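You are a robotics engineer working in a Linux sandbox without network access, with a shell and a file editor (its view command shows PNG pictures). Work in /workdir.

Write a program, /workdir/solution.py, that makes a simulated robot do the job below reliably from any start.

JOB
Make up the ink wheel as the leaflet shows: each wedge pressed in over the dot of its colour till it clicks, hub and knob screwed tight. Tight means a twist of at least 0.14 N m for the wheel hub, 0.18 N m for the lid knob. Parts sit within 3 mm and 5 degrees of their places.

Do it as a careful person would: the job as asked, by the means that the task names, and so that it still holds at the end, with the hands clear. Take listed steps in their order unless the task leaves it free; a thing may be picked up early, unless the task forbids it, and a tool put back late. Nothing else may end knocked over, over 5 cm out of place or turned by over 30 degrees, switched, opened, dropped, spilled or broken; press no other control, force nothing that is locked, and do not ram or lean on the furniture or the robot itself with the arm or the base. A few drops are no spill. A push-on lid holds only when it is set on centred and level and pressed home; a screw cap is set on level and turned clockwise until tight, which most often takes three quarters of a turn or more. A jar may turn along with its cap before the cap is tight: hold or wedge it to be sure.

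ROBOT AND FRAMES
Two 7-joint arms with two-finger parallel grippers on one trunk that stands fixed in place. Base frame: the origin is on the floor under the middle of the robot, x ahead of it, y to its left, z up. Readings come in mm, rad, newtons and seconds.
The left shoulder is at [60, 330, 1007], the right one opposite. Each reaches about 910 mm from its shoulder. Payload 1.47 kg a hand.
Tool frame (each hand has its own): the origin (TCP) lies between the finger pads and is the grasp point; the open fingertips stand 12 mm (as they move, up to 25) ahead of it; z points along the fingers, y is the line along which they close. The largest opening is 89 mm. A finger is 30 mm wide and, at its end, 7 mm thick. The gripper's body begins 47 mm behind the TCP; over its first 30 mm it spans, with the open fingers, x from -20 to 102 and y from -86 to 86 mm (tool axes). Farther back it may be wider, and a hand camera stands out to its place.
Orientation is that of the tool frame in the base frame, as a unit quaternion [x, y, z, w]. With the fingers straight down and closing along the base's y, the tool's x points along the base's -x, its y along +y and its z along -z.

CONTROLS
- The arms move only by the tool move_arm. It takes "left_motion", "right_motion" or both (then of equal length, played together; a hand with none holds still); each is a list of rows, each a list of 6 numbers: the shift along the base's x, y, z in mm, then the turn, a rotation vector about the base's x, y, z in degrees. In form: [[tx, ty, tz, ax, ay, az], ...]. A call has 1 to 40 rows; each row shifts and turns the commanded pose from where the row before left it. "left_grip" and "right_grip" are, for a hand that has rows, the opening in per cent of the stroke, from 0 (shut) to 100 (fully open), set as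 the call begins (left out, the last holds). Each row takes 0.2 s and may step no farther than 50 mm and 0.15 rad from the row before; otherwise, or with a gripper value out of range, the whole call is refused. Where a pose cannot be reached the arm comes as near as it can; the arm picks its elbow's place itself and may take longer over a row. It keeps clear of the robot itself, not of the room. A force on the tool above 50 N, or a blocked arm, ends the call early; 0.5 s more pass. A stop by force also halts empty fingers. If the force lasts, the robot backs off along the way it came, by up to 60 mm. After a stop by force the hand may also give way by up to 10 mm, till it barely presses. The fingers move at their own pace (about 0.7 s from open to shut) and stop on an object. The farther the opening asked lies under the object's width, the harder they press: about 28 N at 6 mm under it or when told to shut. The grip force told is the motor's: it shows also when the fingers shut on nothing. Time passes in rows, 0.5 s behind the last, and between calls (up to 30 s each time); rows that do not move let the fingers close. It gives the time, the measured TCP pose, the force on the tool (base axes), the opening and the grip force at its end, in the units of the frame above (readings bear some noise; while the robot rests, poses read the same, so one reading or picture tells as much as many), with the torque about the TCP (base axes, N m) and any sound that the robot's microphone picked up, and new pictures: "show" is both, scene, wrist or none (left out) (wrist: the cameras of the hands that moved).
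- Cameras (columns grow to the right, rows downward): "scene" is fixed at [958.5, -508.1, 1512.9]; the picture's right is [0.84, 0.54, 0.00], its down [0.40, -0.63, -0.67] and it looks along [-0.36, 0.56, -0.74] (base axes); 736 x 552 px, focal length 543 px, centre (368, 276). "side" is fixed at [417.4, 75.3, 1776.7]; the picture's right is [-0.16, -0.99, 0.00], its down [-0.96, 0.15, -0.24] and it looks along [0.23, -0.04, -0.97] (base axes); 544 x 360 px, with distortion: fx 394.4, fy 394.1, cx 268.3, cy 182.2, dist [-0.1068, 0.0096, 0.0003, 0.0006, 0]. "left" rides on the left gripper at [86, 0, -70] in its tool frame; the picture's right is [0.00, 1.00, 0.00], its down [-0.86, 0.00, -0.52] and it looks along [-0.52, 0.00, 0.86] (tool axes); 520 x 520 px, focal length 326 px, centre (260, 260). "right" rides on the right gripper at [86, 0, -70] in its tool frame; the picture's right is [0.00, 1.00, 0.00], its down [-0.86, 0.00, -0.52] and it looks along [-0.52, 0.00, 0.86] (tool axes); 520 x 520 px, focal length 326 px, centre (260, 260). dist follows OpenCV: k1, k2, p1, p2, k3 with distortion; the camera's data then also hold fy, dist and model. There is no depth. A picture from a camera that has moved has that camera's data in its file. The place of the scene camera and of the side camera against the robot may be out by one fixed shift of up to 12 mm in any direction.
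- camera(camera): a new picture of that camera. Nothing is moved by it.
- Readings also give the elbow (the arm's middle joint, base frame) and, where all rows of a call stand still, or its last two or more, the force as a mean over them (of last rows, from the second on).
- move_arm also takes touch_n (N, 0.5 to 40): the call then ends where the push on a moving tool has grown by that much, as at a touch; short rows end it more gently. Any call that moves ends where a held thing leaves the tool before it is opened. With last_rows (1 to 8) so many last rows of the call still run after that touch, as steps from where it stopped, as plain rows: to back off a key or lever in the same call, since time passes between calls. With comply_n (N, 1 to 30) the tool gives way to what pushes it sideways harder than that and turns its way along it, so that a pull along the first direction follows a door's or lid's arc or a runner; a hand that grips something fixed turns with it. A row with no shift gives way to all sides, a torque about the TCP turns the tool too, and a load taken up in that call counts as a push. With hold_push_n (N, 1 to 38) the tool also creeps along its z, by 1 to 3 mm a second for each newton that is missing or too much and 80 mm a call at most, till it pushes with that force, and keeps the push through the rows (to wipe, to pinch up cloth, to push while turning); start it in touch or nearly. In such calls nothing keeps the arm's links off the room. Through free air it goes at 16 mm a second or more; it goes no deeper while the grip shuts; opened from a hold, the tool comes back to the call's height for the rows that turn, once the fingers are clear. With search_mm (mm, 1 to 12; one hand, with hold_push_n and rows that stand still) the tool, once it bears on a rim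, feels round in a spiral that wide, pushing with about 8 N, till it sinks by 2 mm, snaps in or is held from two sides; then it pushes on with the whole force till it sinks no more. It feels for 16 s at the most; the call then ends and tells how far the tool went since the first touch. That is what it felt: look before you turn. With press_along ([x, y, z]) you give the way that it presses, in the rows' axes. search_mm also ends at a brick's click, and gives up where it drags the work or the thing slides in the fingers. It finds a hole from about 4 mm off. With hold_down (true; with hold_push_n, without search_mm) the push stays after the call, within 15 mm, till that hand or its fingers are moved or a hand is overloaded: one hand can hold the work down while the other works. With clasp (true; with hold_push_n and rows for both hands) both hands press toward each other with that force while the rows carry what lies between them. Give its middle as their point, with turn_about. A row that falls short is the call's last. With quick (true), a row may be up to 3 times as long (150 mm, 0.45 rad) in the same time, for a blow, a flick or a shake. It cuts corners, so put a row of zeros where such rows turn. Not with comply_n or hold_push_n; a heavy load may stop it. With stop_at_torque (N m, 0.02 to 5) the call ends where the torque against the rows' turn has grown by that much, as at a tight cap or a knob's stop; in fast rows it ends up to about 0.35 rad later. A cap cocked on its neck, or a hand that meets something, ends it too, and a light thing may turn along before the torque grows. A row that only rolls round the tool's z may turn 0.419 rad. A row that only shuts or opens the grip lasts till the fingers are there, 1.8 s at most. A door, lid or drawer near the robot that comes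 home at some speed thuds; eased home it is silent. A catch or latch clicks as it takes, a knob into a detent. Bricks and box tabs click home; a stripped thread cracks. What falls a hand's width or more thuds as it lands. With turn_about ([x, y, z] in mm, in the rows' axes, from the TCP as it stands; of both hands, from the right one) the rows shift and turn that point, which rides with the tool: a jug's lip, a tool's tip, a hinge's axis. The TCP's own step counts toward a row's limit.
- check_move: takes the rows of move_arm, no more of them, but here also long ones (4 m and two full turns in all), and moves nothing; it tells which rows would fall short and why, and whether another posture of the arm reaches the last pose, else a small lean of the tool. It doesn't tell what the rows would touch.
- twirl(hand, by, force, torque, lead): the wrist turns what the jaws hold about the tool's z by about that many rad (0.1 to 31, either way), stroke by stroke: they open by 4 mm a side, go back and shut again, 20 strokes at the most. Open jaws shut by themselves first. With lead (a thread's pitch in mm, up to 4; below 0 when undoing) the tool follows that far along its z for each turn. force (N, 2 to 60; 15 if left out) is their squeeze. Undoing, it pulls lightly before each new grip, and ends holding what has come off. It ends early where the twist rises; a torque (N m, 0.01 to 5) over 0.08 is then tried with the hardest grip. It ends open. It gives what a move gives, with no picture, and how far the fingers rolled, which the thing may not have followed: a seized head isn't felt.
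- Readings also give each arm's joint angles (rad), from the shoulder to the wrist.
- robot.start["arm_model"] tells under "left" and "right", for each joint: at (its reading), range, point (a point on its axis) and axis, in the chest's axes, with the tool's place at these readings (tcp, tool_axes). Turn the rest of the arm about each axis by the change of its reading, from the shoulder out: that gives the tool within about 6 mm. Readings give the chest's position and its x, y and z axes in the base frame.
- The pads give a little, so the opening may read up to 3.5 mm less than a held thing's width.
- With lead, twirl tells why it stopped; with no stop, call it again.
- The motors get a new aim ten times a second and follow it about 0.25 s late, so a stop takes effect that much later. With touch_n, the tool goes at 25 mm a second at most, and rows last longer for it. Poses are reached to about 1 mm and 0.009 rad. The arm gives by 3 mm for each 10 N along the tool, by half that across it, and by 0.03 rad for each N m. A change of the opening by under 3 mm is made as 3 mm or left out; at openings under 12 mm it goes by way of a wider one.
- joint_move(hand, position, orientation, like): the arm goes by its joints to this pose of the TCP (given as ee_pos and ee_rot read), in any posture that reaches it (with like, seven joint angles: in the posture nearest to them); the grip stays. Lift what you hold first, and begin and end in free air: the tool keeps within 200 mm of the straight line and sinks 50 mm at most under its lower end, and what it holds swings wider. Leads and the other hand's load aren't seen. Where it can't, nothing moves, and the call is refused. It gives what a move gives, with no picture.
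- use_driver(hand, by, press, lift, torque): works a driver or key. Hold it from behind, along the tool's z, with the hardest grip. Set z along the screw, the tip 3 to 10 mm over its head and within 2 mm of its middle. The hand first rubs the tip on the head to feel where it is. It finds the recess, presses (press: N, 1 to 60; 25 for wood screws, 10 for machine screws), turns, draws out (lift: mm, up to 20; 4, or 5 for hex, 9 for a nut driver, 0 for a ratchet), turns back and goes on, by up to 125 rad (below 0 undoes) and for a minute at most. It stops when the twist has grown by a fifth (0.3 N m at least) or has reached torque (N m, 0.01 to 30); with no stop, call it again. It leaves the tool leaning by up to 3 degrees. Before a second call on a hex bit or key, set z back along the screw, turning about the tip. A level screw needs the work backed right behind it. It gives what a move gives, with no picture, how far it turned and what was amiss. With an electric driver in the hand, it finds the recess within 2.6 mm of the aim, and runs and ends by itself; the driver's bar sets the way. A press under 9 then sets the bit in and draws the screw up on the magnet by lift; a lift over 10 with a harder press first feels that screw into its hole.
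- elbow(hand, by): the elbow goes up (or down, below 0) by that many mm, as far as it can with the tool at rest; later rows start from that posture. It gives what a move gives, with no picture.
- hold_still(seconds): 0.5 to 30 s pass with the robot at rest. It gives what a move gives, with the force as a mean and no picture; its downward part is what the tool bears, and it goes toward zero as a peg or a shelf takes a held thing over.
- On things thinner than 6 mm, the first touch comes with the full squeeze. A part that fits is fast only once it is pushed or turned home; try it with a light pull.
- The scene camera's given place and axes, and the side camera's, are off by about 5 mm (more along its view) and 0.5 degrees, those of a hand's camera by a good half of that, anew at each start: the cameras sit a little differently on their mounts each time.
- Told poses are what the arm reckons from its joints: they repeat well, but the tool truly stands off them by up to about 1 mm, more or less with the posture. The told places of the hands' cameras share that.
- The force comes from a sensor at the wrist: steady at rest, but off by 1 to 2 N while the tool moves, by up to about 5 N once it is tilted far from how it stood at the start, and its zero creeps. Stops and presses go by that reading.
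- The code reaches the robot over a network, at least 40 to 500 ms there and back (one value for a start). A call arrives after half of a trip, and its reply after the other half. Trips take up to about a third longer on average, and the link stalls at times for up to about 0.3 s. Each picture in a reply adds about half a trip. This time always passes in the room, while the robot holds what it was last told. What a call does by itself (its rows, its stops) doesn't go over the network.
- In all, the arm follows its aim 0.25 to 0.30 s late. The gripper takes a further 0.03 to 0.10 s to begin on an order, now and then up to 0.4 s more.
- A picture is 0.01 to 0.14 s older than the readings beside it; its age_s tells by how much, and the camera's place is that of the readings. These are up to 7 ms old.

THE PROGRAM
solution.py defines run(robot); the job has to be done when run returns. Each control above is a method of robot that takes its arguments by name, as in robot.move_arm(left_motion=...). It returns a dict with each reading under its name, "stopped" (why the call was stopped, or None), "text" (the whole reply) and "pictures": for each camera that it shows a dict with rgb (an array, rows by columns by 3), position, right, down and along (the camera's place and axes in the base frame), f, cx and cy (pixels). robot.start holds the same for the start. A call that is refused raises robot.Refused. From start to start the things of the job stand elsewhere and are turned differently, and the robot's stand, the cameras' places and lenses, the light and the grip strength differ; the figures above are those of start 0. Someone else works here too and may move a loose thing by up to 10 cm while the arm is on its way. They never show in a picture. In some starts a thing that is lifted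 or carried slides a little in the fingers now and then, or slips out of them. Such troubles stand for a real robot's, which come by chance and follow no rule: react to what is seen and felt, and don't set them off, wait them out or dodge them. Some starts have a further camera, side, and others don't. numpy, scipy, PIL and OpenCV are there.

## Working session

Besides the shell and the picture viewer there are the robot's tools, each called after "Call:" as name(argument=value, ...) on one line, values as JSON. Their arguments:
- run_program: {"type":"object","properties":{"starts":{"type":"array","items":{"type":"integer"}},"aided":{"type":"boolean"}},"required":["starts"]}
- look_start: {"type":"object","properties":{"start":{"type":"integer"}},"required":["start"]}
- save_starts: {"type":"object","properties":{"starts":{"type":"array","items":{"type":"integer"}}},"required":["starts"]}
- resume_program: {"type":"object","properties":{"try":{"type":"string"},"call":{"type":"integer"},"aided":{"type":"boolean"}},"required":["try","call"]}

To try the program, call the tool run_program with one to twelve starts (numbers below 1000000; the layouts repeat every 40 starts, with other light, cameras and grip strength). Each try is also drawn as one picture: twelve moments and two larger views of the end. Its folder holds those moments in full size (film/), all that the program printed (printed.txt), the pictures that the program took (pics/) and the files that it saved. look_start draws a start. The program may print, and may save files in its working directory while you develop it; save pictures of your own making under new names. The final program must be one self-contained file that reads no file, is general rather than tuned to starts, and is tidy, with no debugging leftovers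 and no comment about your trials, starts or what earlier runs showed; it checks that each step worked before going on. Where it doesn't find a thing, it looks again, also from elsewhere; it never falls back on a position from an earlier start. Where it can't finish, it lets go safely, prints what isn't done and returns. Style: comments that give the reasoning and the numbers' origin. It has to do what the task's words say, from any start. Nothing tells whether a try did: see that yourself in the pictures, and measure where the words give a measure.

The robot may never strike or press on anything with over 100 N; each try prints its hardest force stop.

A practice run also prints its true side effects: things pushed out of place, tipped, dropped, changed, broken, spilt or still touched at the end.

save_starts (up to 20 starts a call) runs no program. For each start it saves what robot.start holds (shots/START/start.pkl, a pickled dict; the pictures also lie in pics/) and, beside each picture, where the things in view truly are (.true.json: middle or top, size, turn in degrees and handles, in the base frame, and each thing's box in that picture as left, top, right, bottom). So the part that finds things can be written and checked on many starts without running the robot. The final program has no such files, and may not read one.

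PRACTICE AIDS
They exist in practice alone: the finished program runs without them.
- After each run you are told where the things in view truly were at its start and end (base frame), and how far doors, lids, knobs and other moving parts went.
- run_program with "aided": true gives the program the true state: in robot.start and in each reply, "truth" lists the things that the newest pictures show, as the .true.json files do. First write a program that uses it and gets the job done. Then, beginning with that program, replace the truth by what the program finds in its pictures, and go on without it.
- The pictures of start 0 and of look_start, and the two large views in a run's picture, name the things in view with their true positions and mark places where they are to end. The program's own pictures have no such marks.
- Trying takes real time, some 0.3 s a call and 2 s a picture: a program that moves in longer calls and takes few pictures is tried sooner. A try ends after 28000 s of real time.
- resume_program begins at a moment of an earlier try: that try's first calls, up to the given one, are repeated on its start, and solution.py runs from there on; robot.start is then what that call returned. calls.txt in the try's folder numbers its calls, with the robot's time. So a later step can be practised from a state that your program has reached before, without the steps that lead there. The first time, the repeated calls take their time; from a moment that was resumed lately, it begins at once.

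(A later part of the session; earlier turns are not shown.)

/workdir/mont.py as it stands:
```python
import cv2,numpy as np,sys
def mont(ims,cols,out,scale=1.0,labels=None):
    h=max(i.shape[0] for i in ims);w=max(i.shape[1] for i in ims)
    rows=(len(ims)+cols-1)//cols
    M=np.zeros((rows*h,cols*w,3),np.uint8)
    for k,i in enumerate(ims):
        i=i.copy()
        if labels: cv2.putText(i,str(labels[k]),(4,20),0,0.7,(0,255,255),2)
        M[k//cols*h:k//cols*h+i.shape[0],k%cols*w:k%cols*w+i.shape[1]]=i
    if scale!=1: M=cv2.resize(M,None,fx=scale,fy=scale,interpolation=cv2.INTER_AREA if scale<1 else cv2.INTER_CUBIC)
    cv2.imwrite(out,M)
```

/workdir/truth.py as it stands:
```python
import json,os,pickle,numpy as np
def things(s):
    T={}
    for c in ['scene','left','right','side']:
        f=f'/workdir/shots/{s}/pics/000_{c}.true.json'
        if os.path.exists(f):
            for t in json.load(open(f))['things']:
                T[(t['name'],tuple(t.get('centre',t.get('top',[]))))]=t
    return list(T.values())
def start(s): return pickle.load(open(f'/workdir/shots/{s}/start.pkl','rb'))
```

View /workdir/v/a.png

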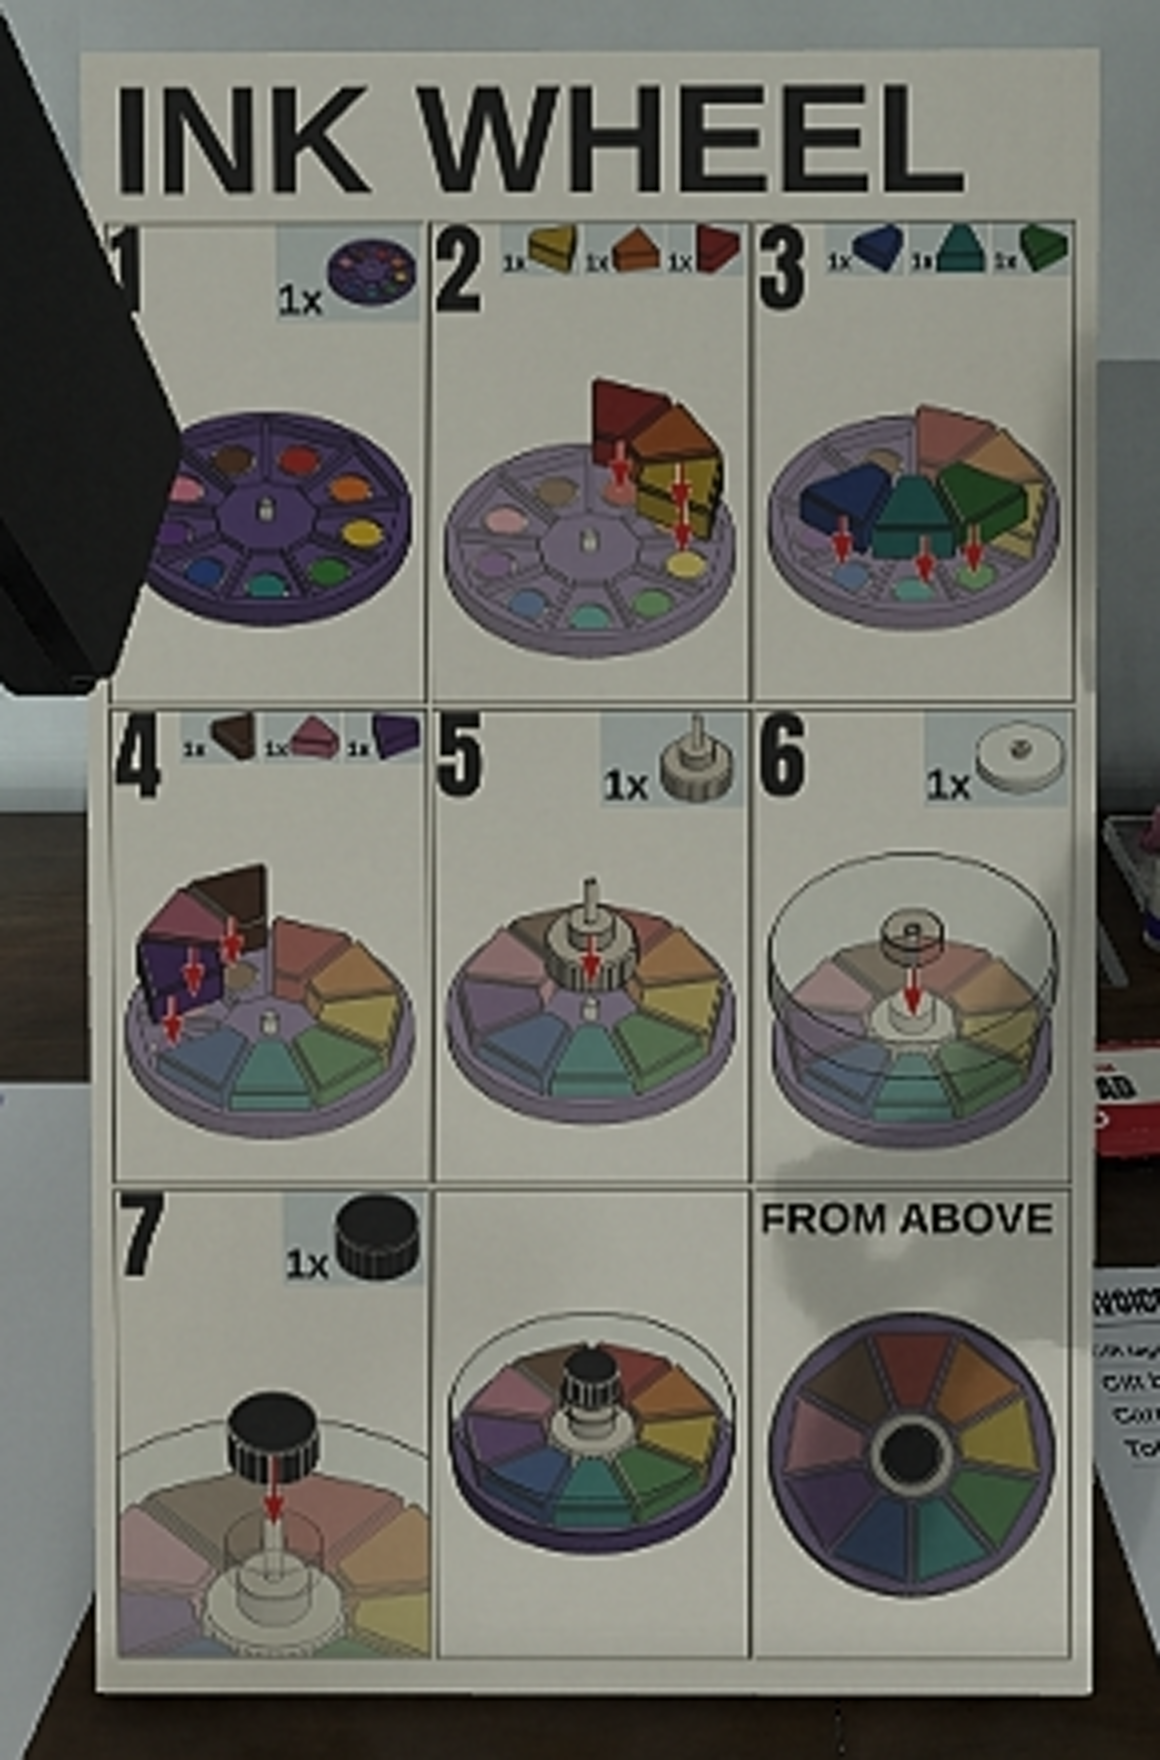

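View /workdir/v/b.png

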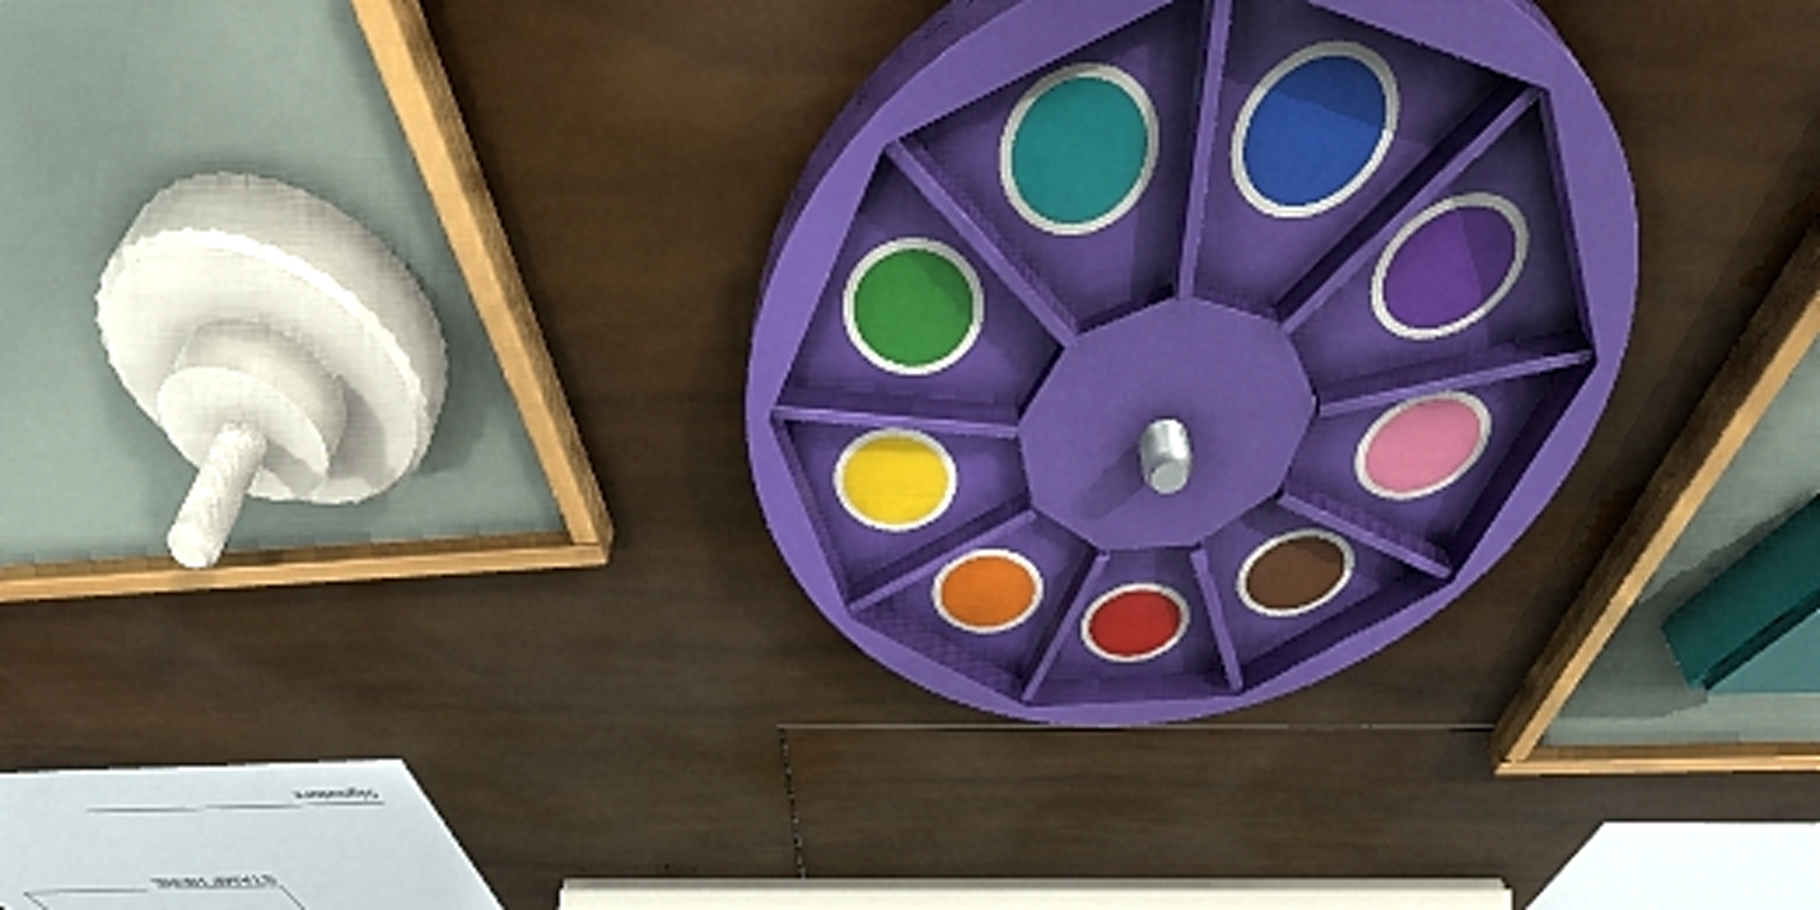

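View /workdir/runs/003_start0/film.png

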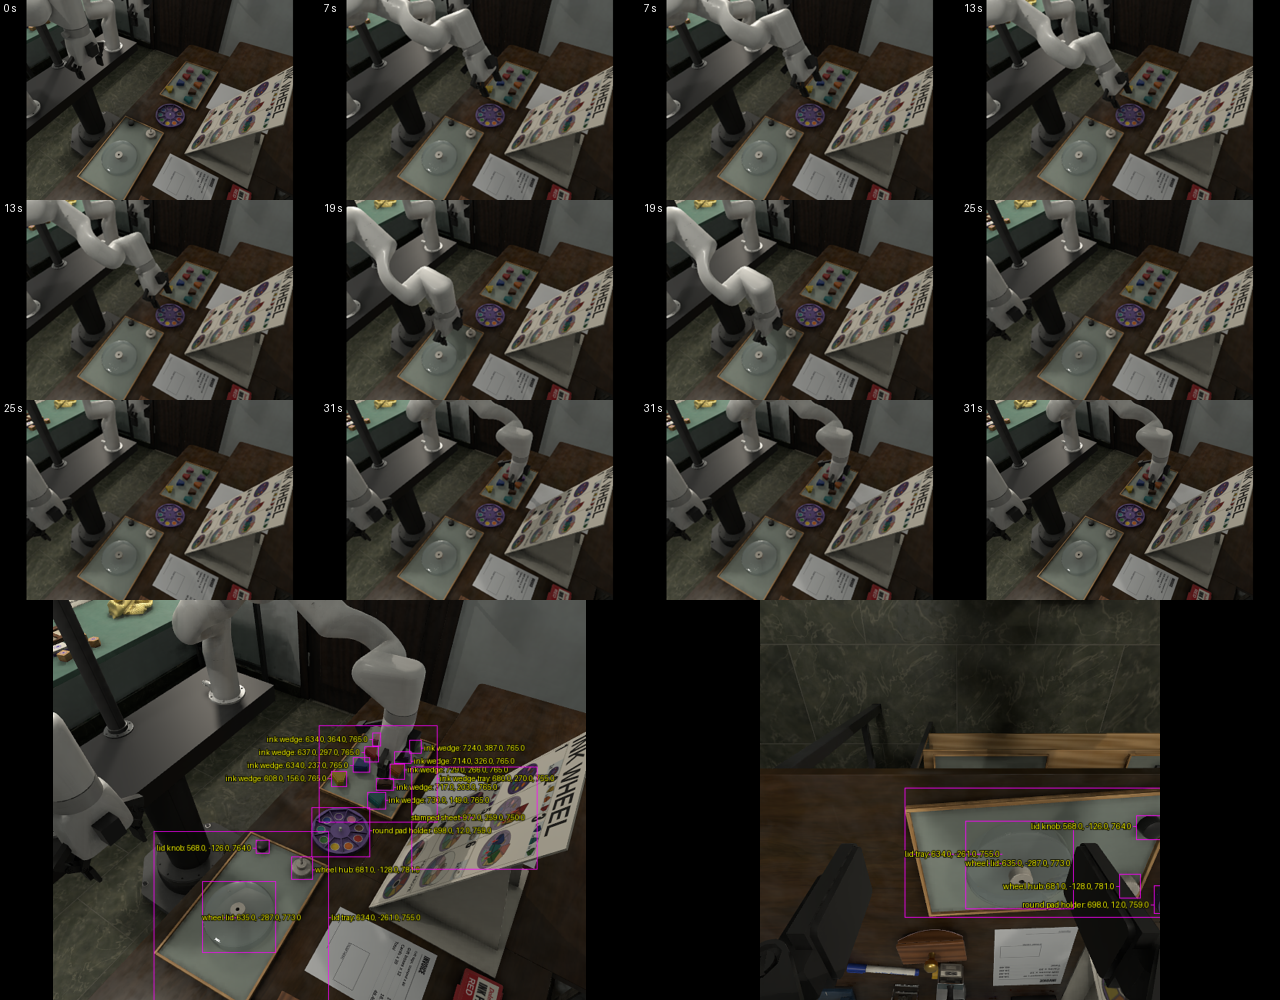

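```bash
cd /workdir; cat > chk1.py <<'E'
from truth import *
from scipy.spatial.transform import Rotation as Rot
for s in range(40):
    d=start(s);T=things(s)
    o=[]
    for h in ('left','right'):
        p=d['pictures'][h];R=Rot.from_quat(d[h+'_ee_rot']).as_matrix()
        o.append('%s %s f%.0f %s %s'%(np.round(R.T@(p['position']-d[h+'_ee_pos'])),np.round(R.T@p['along'],2),p['f'],p['rgb'].shape[:2],'dist' in p))
    H=[t for t in T if 'holder' in t['name']][0]['centre']
    W=np.array([t['centre'] for t in T if t['name']=='ink wedge'])
    dl=lambda p:np.hypot(p[0]-60,p[1]-330); dr=lambda p:np.hypot(p[0]-60,p[1]+330)
    g=lambda n:[t for t in T if t['name']==n][0]['centre']
    print(s,o[0] if s<6 else '',o[0]==o[1].replace('-0.',' 0.') if 0 else '','H L%.0f R%.0f  Wmax %.0f hub %.0f lid %.0f knob %.0f'%(dl(H),dr(H),max(dl(w) for w in W),dr(g('wheel hub')),dr(g('wheel lid')),dr(g('lid knob'))), d['pictures']['left']['f'],d['pictures']['right']['f'],'dist' in d['pictures']['scene'], np.round(d['left_joint angles'][6],2),np.round(d['right_joint angles'][6],2),np.round(d['left_ee_rot'],1),np.round(d['right_ee_rot'],1))
E
python3 chk1.py
cat > ortho.py <<'E'
import numpy as np,cv2
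def project(p,P):
    d=np.asarray(P,float)-np.asarray(p['position'])
    z=d@np.asarray(p['along']);x=d@np.asarray(p['right'])/z;y=d@np.asarray(p['down'])/z
    if 'dist' in p:
        k1,k2,p1,p2,k3=p['dist'];r2=x*x+y*y;k=1+k1*r2+k2*r2*r2+k3*r2**3
        x,y=x*k+2*p1*x*y+p2*(r2+2*x*x),y*k+p1*(r2+2*y*y)+2*p2*x*y
    return np.stack([p['cx']+p['f']*x,p['cy']+p.get('fy',p['f'])*y],-1)
def ortho(p,x0,x1,y0,y1,z,res):
    X,Y=np.meshgrid(np.arange(x1,x0,-res),np.arange(y1,y0,-res),indexing='ij')
    uv=project(p,np.stack([X,Y,X*0+z],-1)).astype(np.float32)
    return cv2.remap(p['rgb'],uv[...,0]-.5,uv[...,1]-.5,cv2.INTER_CUBIC)
E
python3 -c "
from truth import *
from ortho import *
from mont import *
ims=[]
for s in range(40):
    d=start(s)
    o=ortho(d['pictures']['side'],380,880,-600,600,755,2.5)[...,::-1].copy()
    o=cv2.convertScaleAbs(o,alpha=1.8)
    for sy in(330,-330): cv2.circle(o,(int((600-sy)/2.5),int((880-60)/2.5)),int(715/2.5),(0,255,0),1)
    ims.append(o)
mont(ims,4,'v/a.png',1,list(range(40)))
"
```

```text
0 [ 86.  -1. -70.] [-0.52  0.    0.86] f326 (520, 520) False  H L713 R724  Wmax 694 hub 653 lid 577 knob 547 326.2 326.2 False -2.73 -2.47 [ 0.  1. -0.  0.] [ 0.  1.  0. -0.]
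1 [ 86.   1. -70.] [-0.52  0.    0.86] f326 (520, 520) False  H L666 R627  Wmax 609 hub 606 lid 553 knob 547 326.2 326.2 False -2.53 -2.62 [0. 1. 0. 0.] [0. 1. 0. 0.]
2 [ 85.   0. -70.] [-0.52 -0.    0.86] f326 (520, 520) False  H L766 R753  Wmax 700 hub 625 lid 607 knob 572 326.2 326.2 False 2.31 -2.44 [-0.  1.  0.  0.] [0. 1. 0. 0.]
3 [ 86.   0. -70.] [-0.52 -0.    0.86] f326 (520, 520) False  H L778 R723  Wmax 725 hub 628 lid 591 knob 564 326.2 326.2 False 2.37 -2.46 [0. 1. 0. 0.] [0. 1. 0. 0.]
4 [ 87.  -0. -70.] [-0.52 -0.    0.86] f326 (520, 520) False  H L822 R704  Wmax 708 hub 611 lid 598 knob 529 326.2 326.2 False -2.69 -2.62 [-0.  1.  0.  0.] [0. 1. 0. 0.]
5 [ 86.  -1. -70.] [-0.52 -0.    0.86] f326 (520, 520) False  H L702 R697  Wmax 668 hub 643 lid 560 knob 584 326.2 326.2 False 2.25 -2.58 [0. 1. 0. 0.] [ 0.  1.  0. -0.]
6   H L670 R662  Wmax 613 hub 588 lid 519 knob 509 326.2 326.2 False -2.38 -2.47 [0. 1. 0. 0.] [ 0.  1.  0. -0.]
7   H L720 R622  Wmax 693 hub 598 lid 512 knob 524 326.2 326.2 False -2.69 -2.44 [0. 1. 0. 0.] [0. 1. 0. 0.]
8   H L725 R672  Wmax 644 hub 586 lid 540 knob 516 326.2 326.2 False -2.69 -2.42 [0. 1. 0. 0.] [0. 1. 0. 0.]
9   H L676 R570  Wmax 637 hub 603 lid 545 knob 541 326.2 326.2 False -2.82 -2.47 [0. 1. 0. 0.] [0. 1. 0. 0.]
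10   H L692 R694  Wmax 604 hub 594 lid 526 knob 474 326.2 326.2 False -2.58 -2.62 [0. 1. 0. 0.] [0. 1. 0. 0.]
11   H L799 R708  Wmax 736 hub 687 lid 636 knob 631 326.2 326.2 False -2.71 -2.42 [-0.  1.  0. -0.] [0. 1. 0. 0.]
12   H L678 R646  Wmax 541 hub 560 lid 480 knob 465 326.2 326.2 False -2.6 -2.61 [0. 1. 0. 0.] [0. 1. 0. 0.]
13   H L725 R789  Wmax 713 hub 709 lid 627 knob 604 326.2 326.2 False 2.27 -2.62 [-0.  1.  0.  0.] [ 0.  1.  0. -0.]
14   H L672 R760  Wmax 666 hub 653 lid 552 knob 522 326.2 326.2 False 2.14 -2.43 [0. 1. 0. 0.] [ 0.  1. -0.  0.]
15   H L769 R715  Wmax 738 hub 711 lid 632 knob 654 326.2 326.2 False -2.54 -2.47 [-0.  1. -0.  0.] [ 0.  1. -0.  0.]
16   H L687 R581  Wmax 641 hub 492 lid 485 knob 387 326.2 326.2 False -2.42 -2.43 [0. 1. 0. 0.] [0. 1. 0. 0.]
17   H L759 R744  Wmax 721 hub 699 lid 624 knob 639 326.2 326.2 False 2.26 -2.59 [0. 1. 0. 0.] [ 0.  1.  0. -0.]
18   H L677 R609  Wmax 601 hub 546 lid 486 knob 445 326.2 326.2 False -2.42 -2.58 [0. 1. 0. 0.] [0. 1. 0. 0.]
19   H L668 R658  Wmax 718 hub 555 lid 607 knob 572 326.2 326.2 False -2.57 -2.45 [0. 1. 0. 0.] [ 0.  1. -0.  0.]
20   H L684 R644  Wmax 667 hub 573 lid 550 knob 502 326.2 326.2 False -2.54 -2.44 [0. 1. 0. 0.] [0. 1. 0. 0.]
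21   H L732 R755  Wmax 643 hub 655 lid 610 knob 607 326.2 326.2 False -2.51 -2.62 [ 0.  1.  0. -0.] [0. 1. 0. 0.]
22   H L675 R533  Wmax 599 hub 570 lid 506 knob 426 326.2 326.2 False -2.64 -2.42 [ 0.  1.  0. -0.] [0. 1. 0. 0.]
23   H L702 R710  Wmax 643 hub 645 lid 604 knob 586 326.2 326.2 False -2.72 -2.44 [0. 1. 0. 0.] [ 0.  1. -0.  0.]
24   H L553 R637  Wmax 577 hub 552 lid 496 knob 457 326.2 326.2 False 2.72 -2.56 [-0.  1. -0.  0.] [-0.  1.  0.  0.]
25   H L739 R689  Wmax 736 hub 695 lid 682 knob 567 326.2 326.2 False -2.76 -2.42 [0. 1. 0. 0.] [0. 1. 0. 0.]
26   H L648 R651  Wmax 587 hub 513 lid 525 knob 462 326.2 326.2 False -2.49 -2.62 [0. 1. 0. 0.] [0. 1. 0. 0.]
27   H L704 R661  Wmax 724 hub 607 lid 558 knob 517 326.2 326.2 False -2.69 -2.42 [-0.  1.  0.  0.] [ 0.  1. -0.  0.]
28   H L795 R663  Wmax 713 hub 616 lid 598 knob 525 326.2 326.2 False -2.61 -2.3 [0. 1. 0. 0.] [0. 1. 0. 0.]
29   H L721 R718  Wmax 699 hub 698 lid 647 knob 529 326.2 326.2 False -2.62 -2.45 [0. 1. 0. 0.] [0. 1. 0. 0.]
30   H L705 R633  Wmax 616 hub 540 lid 490 knob 407 326.2 326.2 False -2.7 -2.45 [0. 1. 0. 0.] [0. 1. 0. 0.]
31   H L687 R725  Wmax 683 hub 682 lid 590 knob 528 326.2 326.2 False -2.34 -2.61 [0. 1. 0. 0.] [0. 1. 0. 0.]
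32   H L706 R648  Wmax 673 hub 602 lid 549 knob 462 326.2 326.2 False -2.73 -2.44 [-0.  1. -0.  0.] [0. 1. 0. 0.]
33   H L695 R742  Wmax 706 hub 710 lid 650 knob 626 326.2 326.2 False 2.26 -2.53 [0. 1. 0. 0.] [0. 1. 0. 0.]
34   H L702 R630  Wmax 647 hub 482 lid 555 knob 453 326.2 326.2 False 2.4 -2.43 [0. 1. 0. 0.] [0. 1. 0. 0.]
35   H L721 R745  Wmax 740 hub 697 lid 659 knob 599 326.2 326.2 False 2.29 -2.62 [0. 1. 0. 0.] [0. 1. 0. 0.]
36   H L733 R693  Wmax 670 hub 603 lid 581 knob 505 326.2 326.2 False 2.32 -2.6 [-0.  1.  0. -0.] [0. 1. 0. 0.]
37   H L714 R736  Wmax 688 hub 695 lid 602 knob 632 326.2 326.2 False -2.78 -2.45 [0. 1. 0. 0.] [0. 1. 0. 0.]
38   H L710 R736  Wmax 690 hub 671 lid 553 knob 525 326.2 326.2 False 2.21 -2.46 [-0.  1.  0.  0.] [ 0.  1.  0. -0.]
39   H L772 R700  Wmax 667 hub 581 lid 602 knob 521 326.2 326.2 False -2.7 -2.42 [0. 1. 0. 0.] [0. 1. 0. 0.]
```

View /workdir/v/a.png

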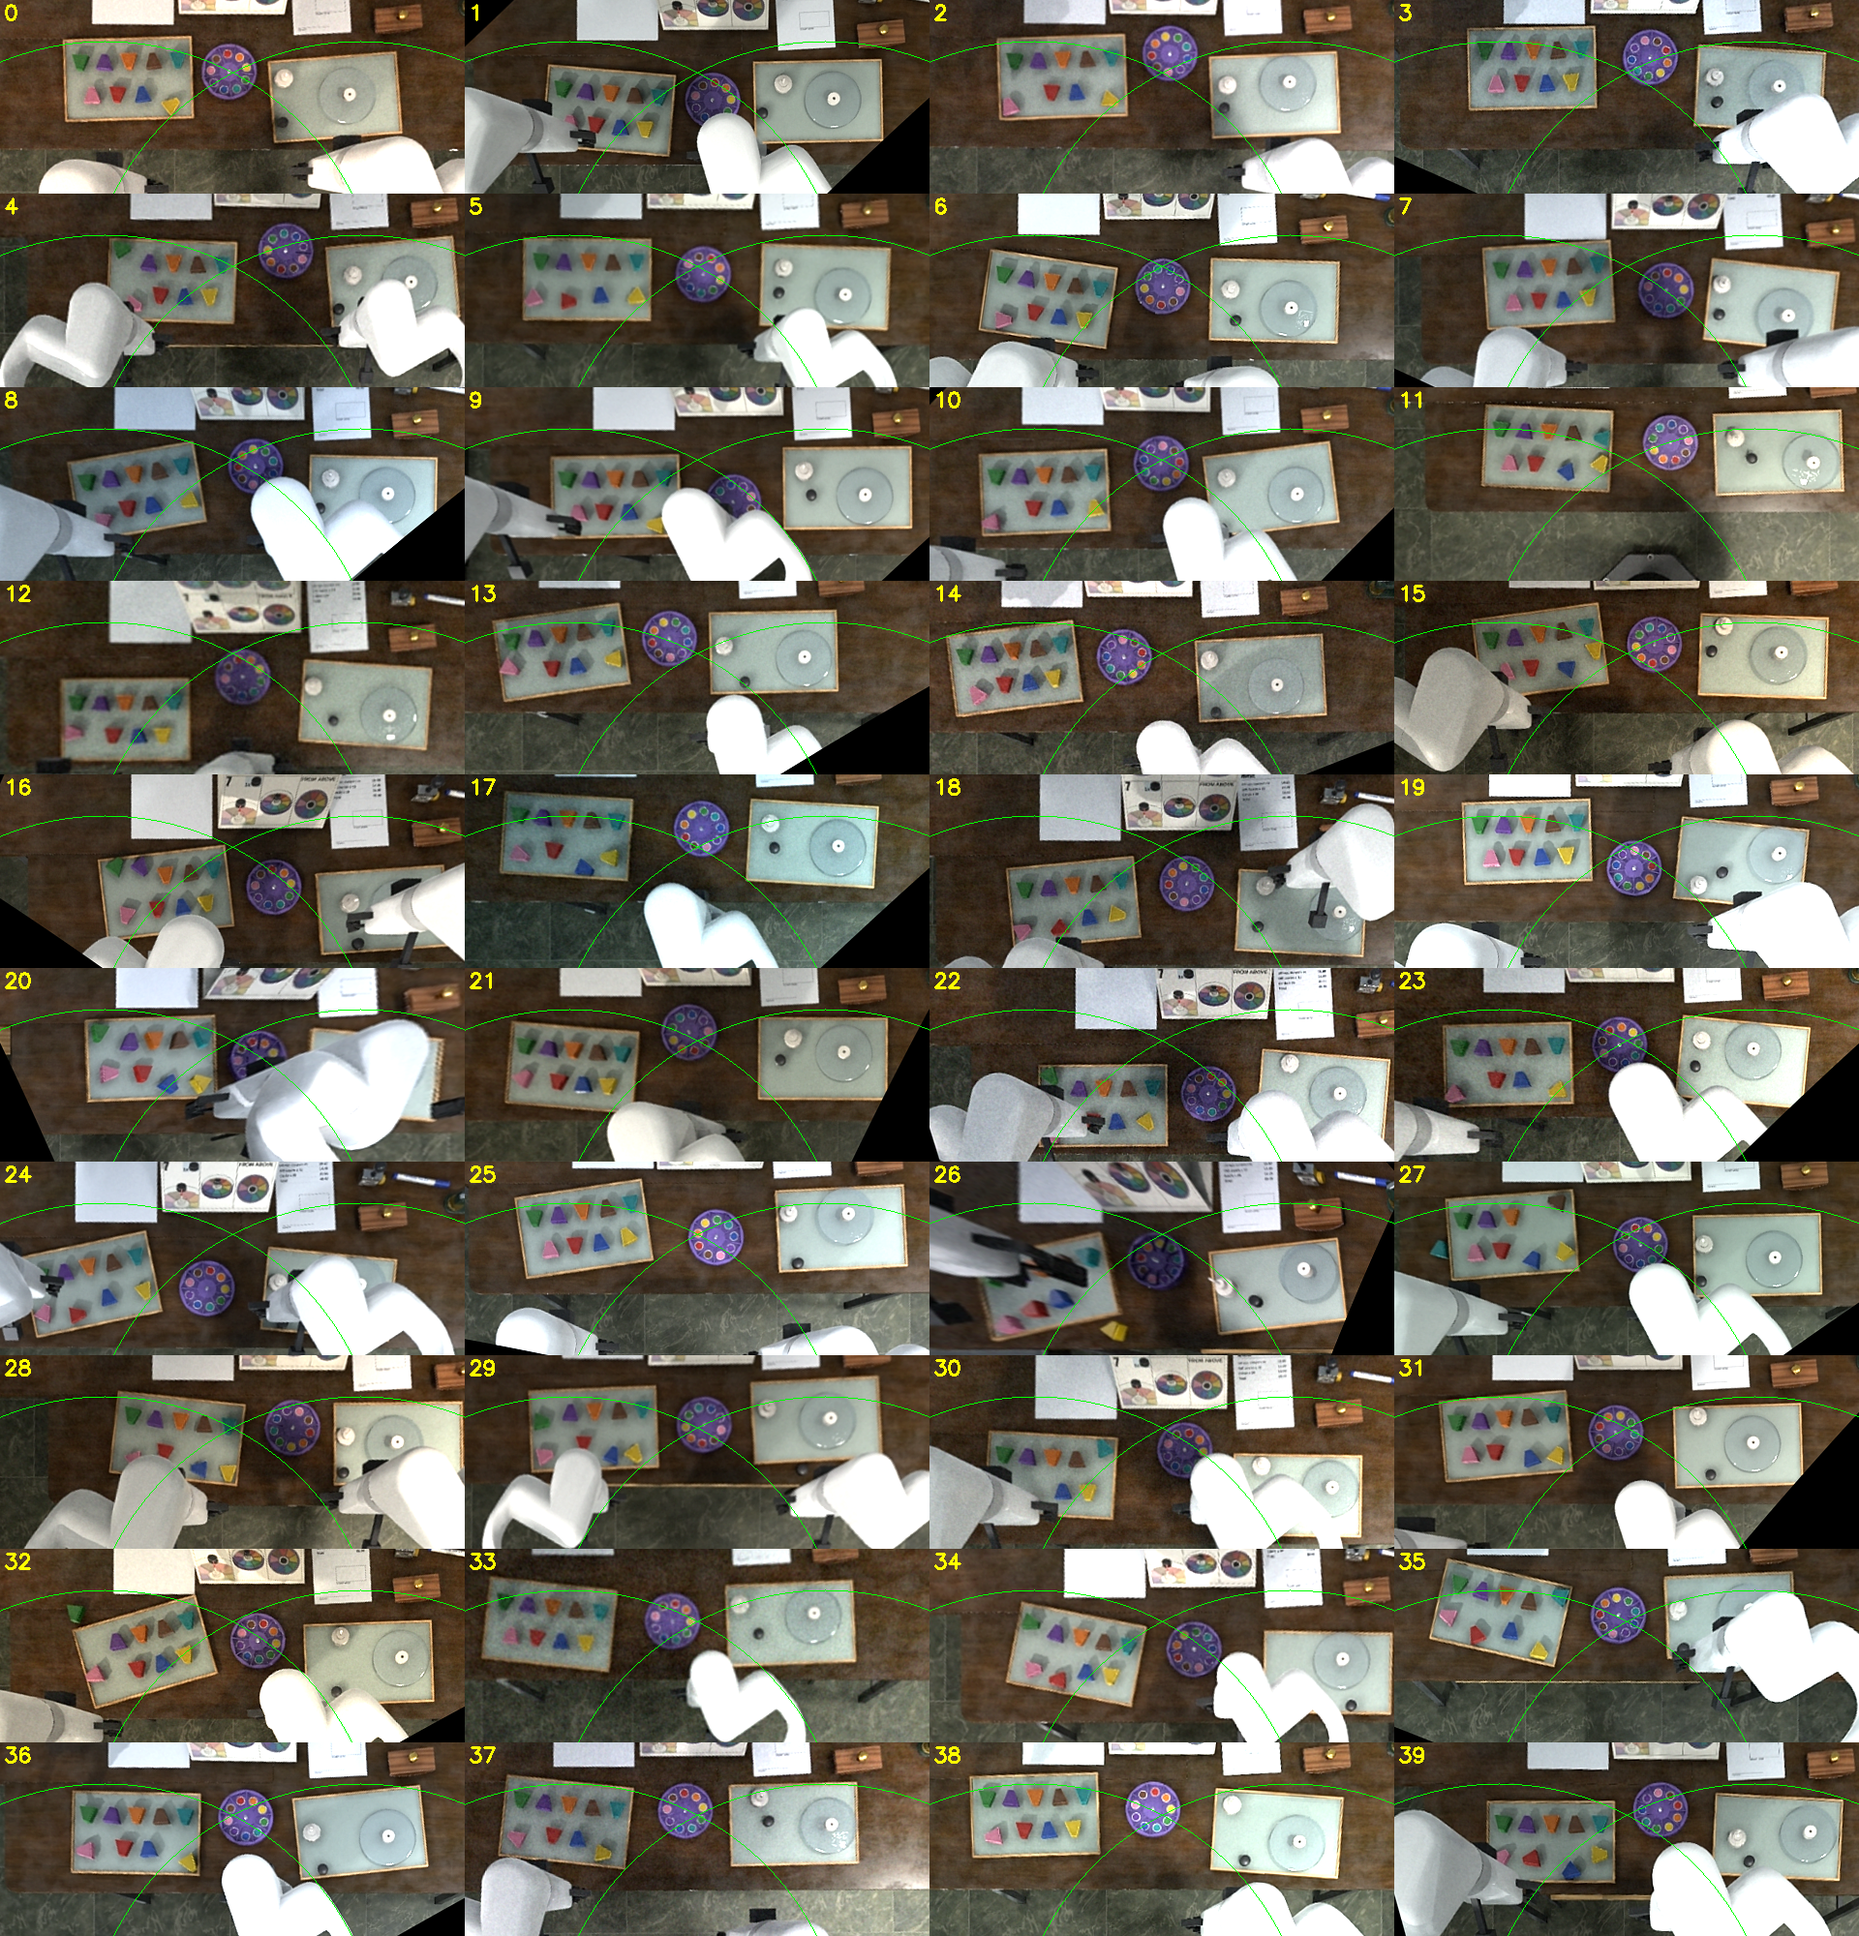

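```bash
cd /workdir; cat > base0.py <<'E'
import numpy as np, cv2, pickle
from scipy.spatial.transform import Rotation as Rot
DOWN=Rot.from_quat([0,1,0,0])
def ori(yaw=0,pitch=0):
    return Rot.from_euler('z',yaw,degrees=True)*Rot.from_euler('y',-pitch,degrees=True)*DOWN
LOG=[]
class A:
    def __init__(s,robot):
        s.r=robot; s.last=robot.start; s.yaw={}; s.pitch={'left':0,'right':0}
        for h in('left','right'):
            p=s.pos(h); az=np.degrees(np.arctan2(p[1]-(330 if h=='left' else -330),p[0]-60)); q7=np.degrees(s.last[h+'_joint angles'][6])
            est=q7+az+180 if h=='left' else az-q7-180
            x=-s.rot(h).as_matrix()[:,0]; y=np.degrees(np.arctan2(x[1],x[0]))
            s.yaw[h]=y+360*round((est-y)/360)
    def pos(s,h): return np.array(s.last[h+'_ee_pos'],float)
    def rot(s,h): return Rot.from_quat(s.last[h+'_ee_rot'])
    def note(s,h,r,tag=''):
        s.last=r; LOG.append((tag,r))
        extra=[l for l in r['text'].split('\n') if not any(l.startswith(k) for k in('left','right','chest','clock'))]
        print(tag,'t%.1f'%r['clock'],h,r[h+'_ee_pos'],r[h+'_ee_rot'],'F',r[h+'_contact_force'],'T',r[h+'_torque'],'gap',r[h+'_finger_gap'],r[h+'_grip_force'],r['stopped'] or '',extra or '')
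        return r
    def go(s,h,p=None,yaw=None,pitch=None,step=40,tag='',grip=None,**kw):
        p0=s.pos(h); p=p0 if p is None else np.array(p,float)
        yaw=s.yaw[h] if yaw is None else yaw; pitch=s.pitch[h] if pitch is None else pitch
        n=int(max(1,np.ceil(np.linalg.norm(p-p0)/step),np.ceil(np.hypot(yaw-s.yaw[h],pitch-s.pitch[h])/7.5)))
        rows=[];q=s.rot(h)
        for k in range(1,n+1):
            q1=ori(s.yaw[h]+(yaw-s.yaw[h])*k/n,s.pitch[h]+(pitch-s.pitch[h])*k/n)
            rows.append([*map(float,(p-p0)/n),*map(float,(q1*q.inv()).as_rotvec(degrees=True))]);q=q1
        if grip is not None: kw[h+'_grip']=grip/0.889
        while len(rows)>40:
            s.r.move_arm(**{h+'_motion':rows[:30]}); rows=rows[30:]
        r=s.r.move_arm(**{h+'_motion':rows},**kw)
        s.yaw[h]=yaw;s.pitch[h]=pitch
        return s.note(h,r,tag)
    def rel(s,h,d,n=1,turn=0,tag='',grip=None,**kw):
        if grip is not None: kw[h+'_grip']=grip/0.889
        r=s.r.move_arm(**{h+'_motion':[[d[0]/n,d[1]/n,d[2]/n,0,0,turn/n]]*n},**kw)
        s.yaw[h]+=turn
        return s.note(h,r,tag)
def save(): pickle.dump(LOG,open('log.pkl','wb'))
E
cat base0.py > solution.py; cat >> solution.py <<'E'
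def run(robot):
    a=A(robot)
    h='right'
    H=np.array([615,-38,0.])
    a.go('left',[450,330,1000])
    for yaw,z,off in [(0,850,-30),(0,810,0),(-60,810,0),(-120,850,-30),(-120,810,0),(-180,810,0),(-240,850,-30),(-240,810,0),(-300,810,0)]:
        d=np.array([np.cos(np.radians(yaw)),np.sin(np.radians(yaw)),0])
        a.go(h,H+[0,0,z]+(off+15)*d,yaw,show='wrist',tag='holder')
    a.go(h,[500,-38,850],-180)
    for g in (88.9,60,46,38,24,0):
        a.go(h,[500,-38,790],grip=g)
        a.rel(h,[0,0,0],3)
        a.rel(h,[0,0,-35],20,touch_n=2,tag='touch')
        a.rel(h,[0,0,0],3,tag='rest')
    a.go(h,[500,-38,850],-180,grip=88.9)
    for P,z in (([656,-219],850),([613,-343],840),([582,-166],815)):
      for yaw,pitch in ((-180,0),(-90,0),(0,0),(0,30)):
        d=np.array([np.cos(np.radians(yaw)),np.sin(np.radians(yaw))])
        a.go(h,[*(P-(0 if not pitch else 50)*d),z-(0 if not pitch else 0)+(20 if pitch else 0)],yaw,pitch,show='wrist',tag='part')
      a.go(h,a.pos(h)+[0,0,30],0,0)
    a.go(h,[450,-200,900],0,0)
    h='left'
    W=np.array([541,203,0.]); th=-70-110
    for yaw in (0,90,180,270):
        a.go(h,W+[0,0,815],yaw,show='wrist',tag='wedge')
    a.go(h,W+[0,0,815],90,grip=50)
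    a.go(h,W+[0,0,791],90,show='wrist')
    a.rel(h,[0,0,0],1,grip=30,show='wrist',tag='grip')
    a.rel(h,[0,0,40],4,show='wrist',tag='lift')
    a.go(h,[560,20,950],90,show='wrist')
    a.go(h,[560,20,950],90,40,show='wrist')
    a.go('right',[450,-200,900],-270,0)
    a.go('right',[560,-200,930],-270,60)
    a.go('right',[560,-60,930],-270,60,show='wrist')
    save()
E
```

```text
(no output)
```

Call:
run_program(starts=[1], aided=true)

```text
start 1: the program ran to its end; ended at 153 s after 65 calls; force stops 0; side effects: ink blue is still touched; picture: runs/004_start1/film.png
truly, at the start (base frame, mm): round pad holder middle [615.0, -38.0, 759.0], turned -96.0 degrees; ink wedge middle [551.0, 262.0, 765.0], turned -100.0 degrees; ink wedge middle [638.0, 221.0, 765.0], turned -55.0 degrees; ink wedge middle [541.0, 137.0, 765.0], turned -10.0 degrees; ink wedge middle [648.0, 341.0, 765.0], turned 20.0 degrees; ink wedge middle [626.0, 104.0, 765.0], turned 65.0 degrees; ink wedge middle [541.0, 203.0, 765.0], turned -70.0 degrees; ink wedge middle [630.0, 282.0, 765.0], turned -40.0 degrees; ink wedge middle [555.0, 328.0, 765.0], turned 5.0 degrees; ink wedge middle [619.0, 159.0, 765.0], turned 50.0 degrees; wheel lid middle [613.0, -343.0, 773.0], turned -89.0 degrees; wheel hub middle [656.0, -219.0, 781.0], turned -59.0 degrees; lid knob middle [582.0, -166.0, 764.0], turned 79.0 degrees; ink wedge tray middle [590.0, 230.0, 755.0], turned -95.0 degrees; lid tray middle [612.0, -308.0, 755.0], turned -89.0 degrees
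truly, at the end (base frame, mm): round pad holder middle [615.0, -38.0, 759.0], turned -96.0 degrees; ink wedge middle [551.0, 262.0, 765.0], turned -100.0 degrees; ink wedge middle [638.0, 221.0, 765.0], turned -55.0 degrees; ink wedge middle [541.0, 137.0, 765.0], turned -10.0 degrees; ink wedge middle [648.0, 341.0, 765.0], turned 20.0 degrees; ink wedge middle [626.0, 104.0, 765.0], turned 65.0 degrees; ink wedge middle [555.0, 27.0, 925.0], turned -70.0 degrees; ink wedge middle [630.0, 282.0, 765.0], turned -40.0 degrees; ink wedge middle [555.0, 328.0, 765.0], turned 5.0 degrees; ink wedge middle [619.0, 159.0, 765.0], turned 50.0 degrees; wheel lid middle [613.0, -343.0, 773.0], turned -89.0 degrees; wheel hub middle [656.0, -219.0, 781.0], turned -59.0 degrees; lid knob middle [582.0, -166.0, 764.0], turned 79.0 degrees; ink wedge tray middle [590.0, 230.0, 755.0], turned -95.0 degrees; lid tray middle [612.0, -308.0, 755.0], turned -89.0 degrees; ink wheel leaflet middle [930.0, -45.0, 943.0], turned -90.0 degrees
 gap 88.9 0.0  
 t97.4 right [563.6, -343.0, 890.6] [-0.001, 1.0, 0.0, 0.004] F [0.6, -0.4, 0.0] T [0.05, 0.07, 0.01] gap 88.9 0.1  
part t102.9 right [582.1, -165.2, 813.3] [1.0, 0.001, -0.002, 0.003] F [-0.2, -0.4, 0.0] T [0.05, -0.03, 0.01] gap 88.9 0.0  
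part t106.2 right [582.1, -167.0, 815.0] [0.708, 0.707, 0.001, -0.004] F [-0.2, -0.3, 0.2] T [0.04, -0.02, 0.01] gap 88.9 0.0  
part t109.4 right [581.8, -164.9, 814.3] [0.001, 1.0, 0.002, 0.003] F [-0.2, -0.1, 0.2] T [0.01, -0.04, 0.01] gap 88.9 0.1  
part t111.2 right [532.4, -166.4, 836.2] [0.002, 0.967, 0.0, 0.256] F [-2.0, -0.4, -0.6] T [0.06, -0.32, 0.04] gap 88.9 0.2  
 t112.9 right [532.0, -165.6, 865.4] [-0.003, 1.0, 0.0, 0.002] F [-0.1, -0.3, 0.0] T [0.04, 0.0, 0.01] gap 88.9 0.1  
 t114.2 right [449.8, -201.1, 900.2] [0.002, 1.0, -0.001, 0.002] F [-0.3, -0.3, 0.2] T [0.02, -0.03, 0.0] gap 88.9 0.0  
wedge t116.4 left [540.8, 203.2, 815.0] [0.0, 1.0, 0.001, -0.001] F [-0.1, 0.4, 0.2] T [-0.08, -0.02, -0.01] gap 88.9 0.1  
wedge t119.7 left [540.4, 202.3, 814.9] [0.708, -0.706, -0.002, -0.002] F [-0.5, 0.0, 0.1] T [0.0, -0.06, 0.0] gap 88.9 0.1  
wedge t123.0 left [542.0, 204.2, 814.8] [1.0, -0.001, 0.002, 0.0] F [-0.2, 0.1, 0.2] T [-0.02, -0.02, 0.0] gap 88.9 0.0  
wedge t126.2 left [540.1, 203.2, 814.3] [0.708, 0.706, 0.001, -0.001] F [-0.1, -0.1, 0.0] T [0.02, 0.01, 0.0] gap 88.9 0.0  
 t131.9 left [541.0, 202.5, 815.4] [-0.707, 0.707, -0.001, 0.002] F [-0.4, -0.2, 0.5] T [0.01, -0.04, 0.0] gap 49.9 0.1  
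 t132.9 left [540.9, 203.1, 790.2] [0.708, -0.706, -0.002, -0.001] F [0.0, 0.3, -0.2] T [-0.05, 0.01, 0.0] gap 49.9 0.0  
grip t134.8 left [540.6, 203.1, 790.7] [0.708, -0.706, -0.001, -0.001] F [-0.1, 0.2, 0.0] T [-0.04, -0.01, 0.0] gap 37.8 27.3  
lift t136.5 left [540.8, 203.3, 830.6] [0.708, -0.706, -0.001, -0.001] F [-0.1, 0.3, -0.3] T [-0.05, -0.01, -0.01] gap 37.8 26.9  
 t138.7 left [559.7, 19.5, 950.1] [0.708, -0.706, -0.002, -0.001] F [-0.1, 0.0, -0.3] T [-0.01, 0.0, -0.01] gap 37.8 28.0  
 t140.3 left [560.3, 20.9, 949.6] [-0.698, 0.703, 0.098, 0.094] F [0.2, 0.4, -0.4] T [-0.03, 0.03, 0.0] gap 37.8 27.9  
 t148.4 right [450.3, -200.8, 899.8] [-0.706, 0.708, -0.001, -0.004] F [-0.4, -0.2, -0.1] T [0.03, -0.06, 0.0] gap 88.9 0.0  
 t150.8 right [559.9, -200.2, 930.5] [0.614, -0.609, -0.353, -0.356] F [-1.3, -1.5, -0.2] T [0.13, -0.09, -0.16] gap 88.9 0.0  
 t152.4 right [560.4, -60.7, 930.4] [-0.612, 0.613, 0.355, 0.352] F [-1.4, -1.8, -0.3] T [0.17, -0.11, -0.18] gap 88.9 0.0
```

```bash
cd /workdir; grep -E "touch|rest" runs/004_start1/printed.txt | cut -c1-230; python3 -c "
from mont import *
import glob
fs=sorted(glob.glob('runs/004_start1/pics/*.png'))
fs=[f for f in fs if '000_' not in f]
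print(len(fs))
L=lambda f:cv2.convertScaleAbs(cv2.imread(f),alpha=1.4)
mont([L(f) for f in fs[:20]],5,'v/a.png',0.75,[f.split('/')[-1] for f in fs[:20]])
mont([L(f) for f in fs[21:]],4,'v/b.png',0.9,[f.split('/')[-1] for f in fs[21:]])"
```

```text
touch t31.9 right [500.5, -38.0, 762.6] [1.0, 0.001, 0.001, 0.001] F [-0.3, -0.2, 0.5] T [0.03, -0.03, 0.02] gap 88.9 0.0 stopped in row 17 (right hand): the force on the tool changed by as much as was asked; the commanded pose no
rest t33.3 right [500.6, -38.0, 762.6] [1.0, 0.001, 0.001, 0.001] F [-0.3, -0.1, 0.4] T [0.03, -0.01, 0.01] gap 88.9 0.0  
touch t39.3 right [499.2, -37.5, 771.4] [1.0, -0.003, 0.0, 0.001] F [0.0, -0.5, 0.7] T [0.04, 0.01, 0.02] gap 60.1 0.2 stopped in row 12 (right hand): the force on the tool changed by as much as was asked; the commanded pose now l
rest t40.7 right [499.2, -37.5, 771.4] [1.0, -0.003, 0.0, 0.001] F [-0.2, -0.4, 0.5] T [0.03, -0.01, 0.02] gap 60.1 0.2  
touch t45.9 right [500.6, -38.4, 773.8] [1.0, 0.002, 0.0, 0.0] F [-0.3, -0.3, 0.3] T [0.04, -0.02, 0.0] gap 46.0 0.1 stopped in row 11 (right hand): the force on the tool changed by as much as was asked; the commanded pose now lie
rest t47.2 right [500.7, -38.5, 773.8] [1.0, 0.002, 0.0, 0.0] F [-0.2, -0.2, 0.2] T [0.04, -0.01, 0.0] gap 46.0 0.0  
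touch t52.9 right [499.8, -37.2, 774.7] [1.0, -0.003, 0.0, 0.0] F [-0.1, -0.2, 0.3] T [0.02, -0.02, 0.01] gap 37.8 0.0 stopped in row 11 (right hand): the force on the tool changed by as much as was asked; the commanded pose now l
rest t54.2 right [499.3, -38.0, 774.8] [1.0, -0.003, 0.0, 0.0] F [-0.1, -0.1, 0.0] T [0.02, -0.02, 0.01] gap 37.8 0.1  
touch t59.7 right [500.5, -37.9, 775.7] [1.0, 0.002, 0.0, 0.0] F [-0.1, -0.2, 0.5] T [0.02, -0.02, 0.0] gap 24.2 0.0 stopped in row 10 (right hand): the force on the tool changed by as much as was asked; the commanded pose now lie
rest t61.0 right [500.4, -37.8, 775.7] [1.0, 0.002, 0.0, 0.0] F [-0.1, -0.2, 0.4] T [0.01, -0.03, 0.0] gap 24.2 0.0  
touch t66.6 right [500.6, -38.3, 774.6] [1.0, 0.002, 0.0, 0.0] F [-0.4, -0.1, 0.5] T [0.01, -0.04, 0.01] gap 0.0 23.0 stopped in row 11 (right hand): the force on the tool changed by as much as was asked; the commanded pose now li
rest t68.1 right [500.6, -38.3, 774.6] [1.0, 0.002, 0.0, 0.0] F [-0.1, -0.2, 0.2] T [0.01, -0.02, 0.0] gap 0.0 23.1  
31
```

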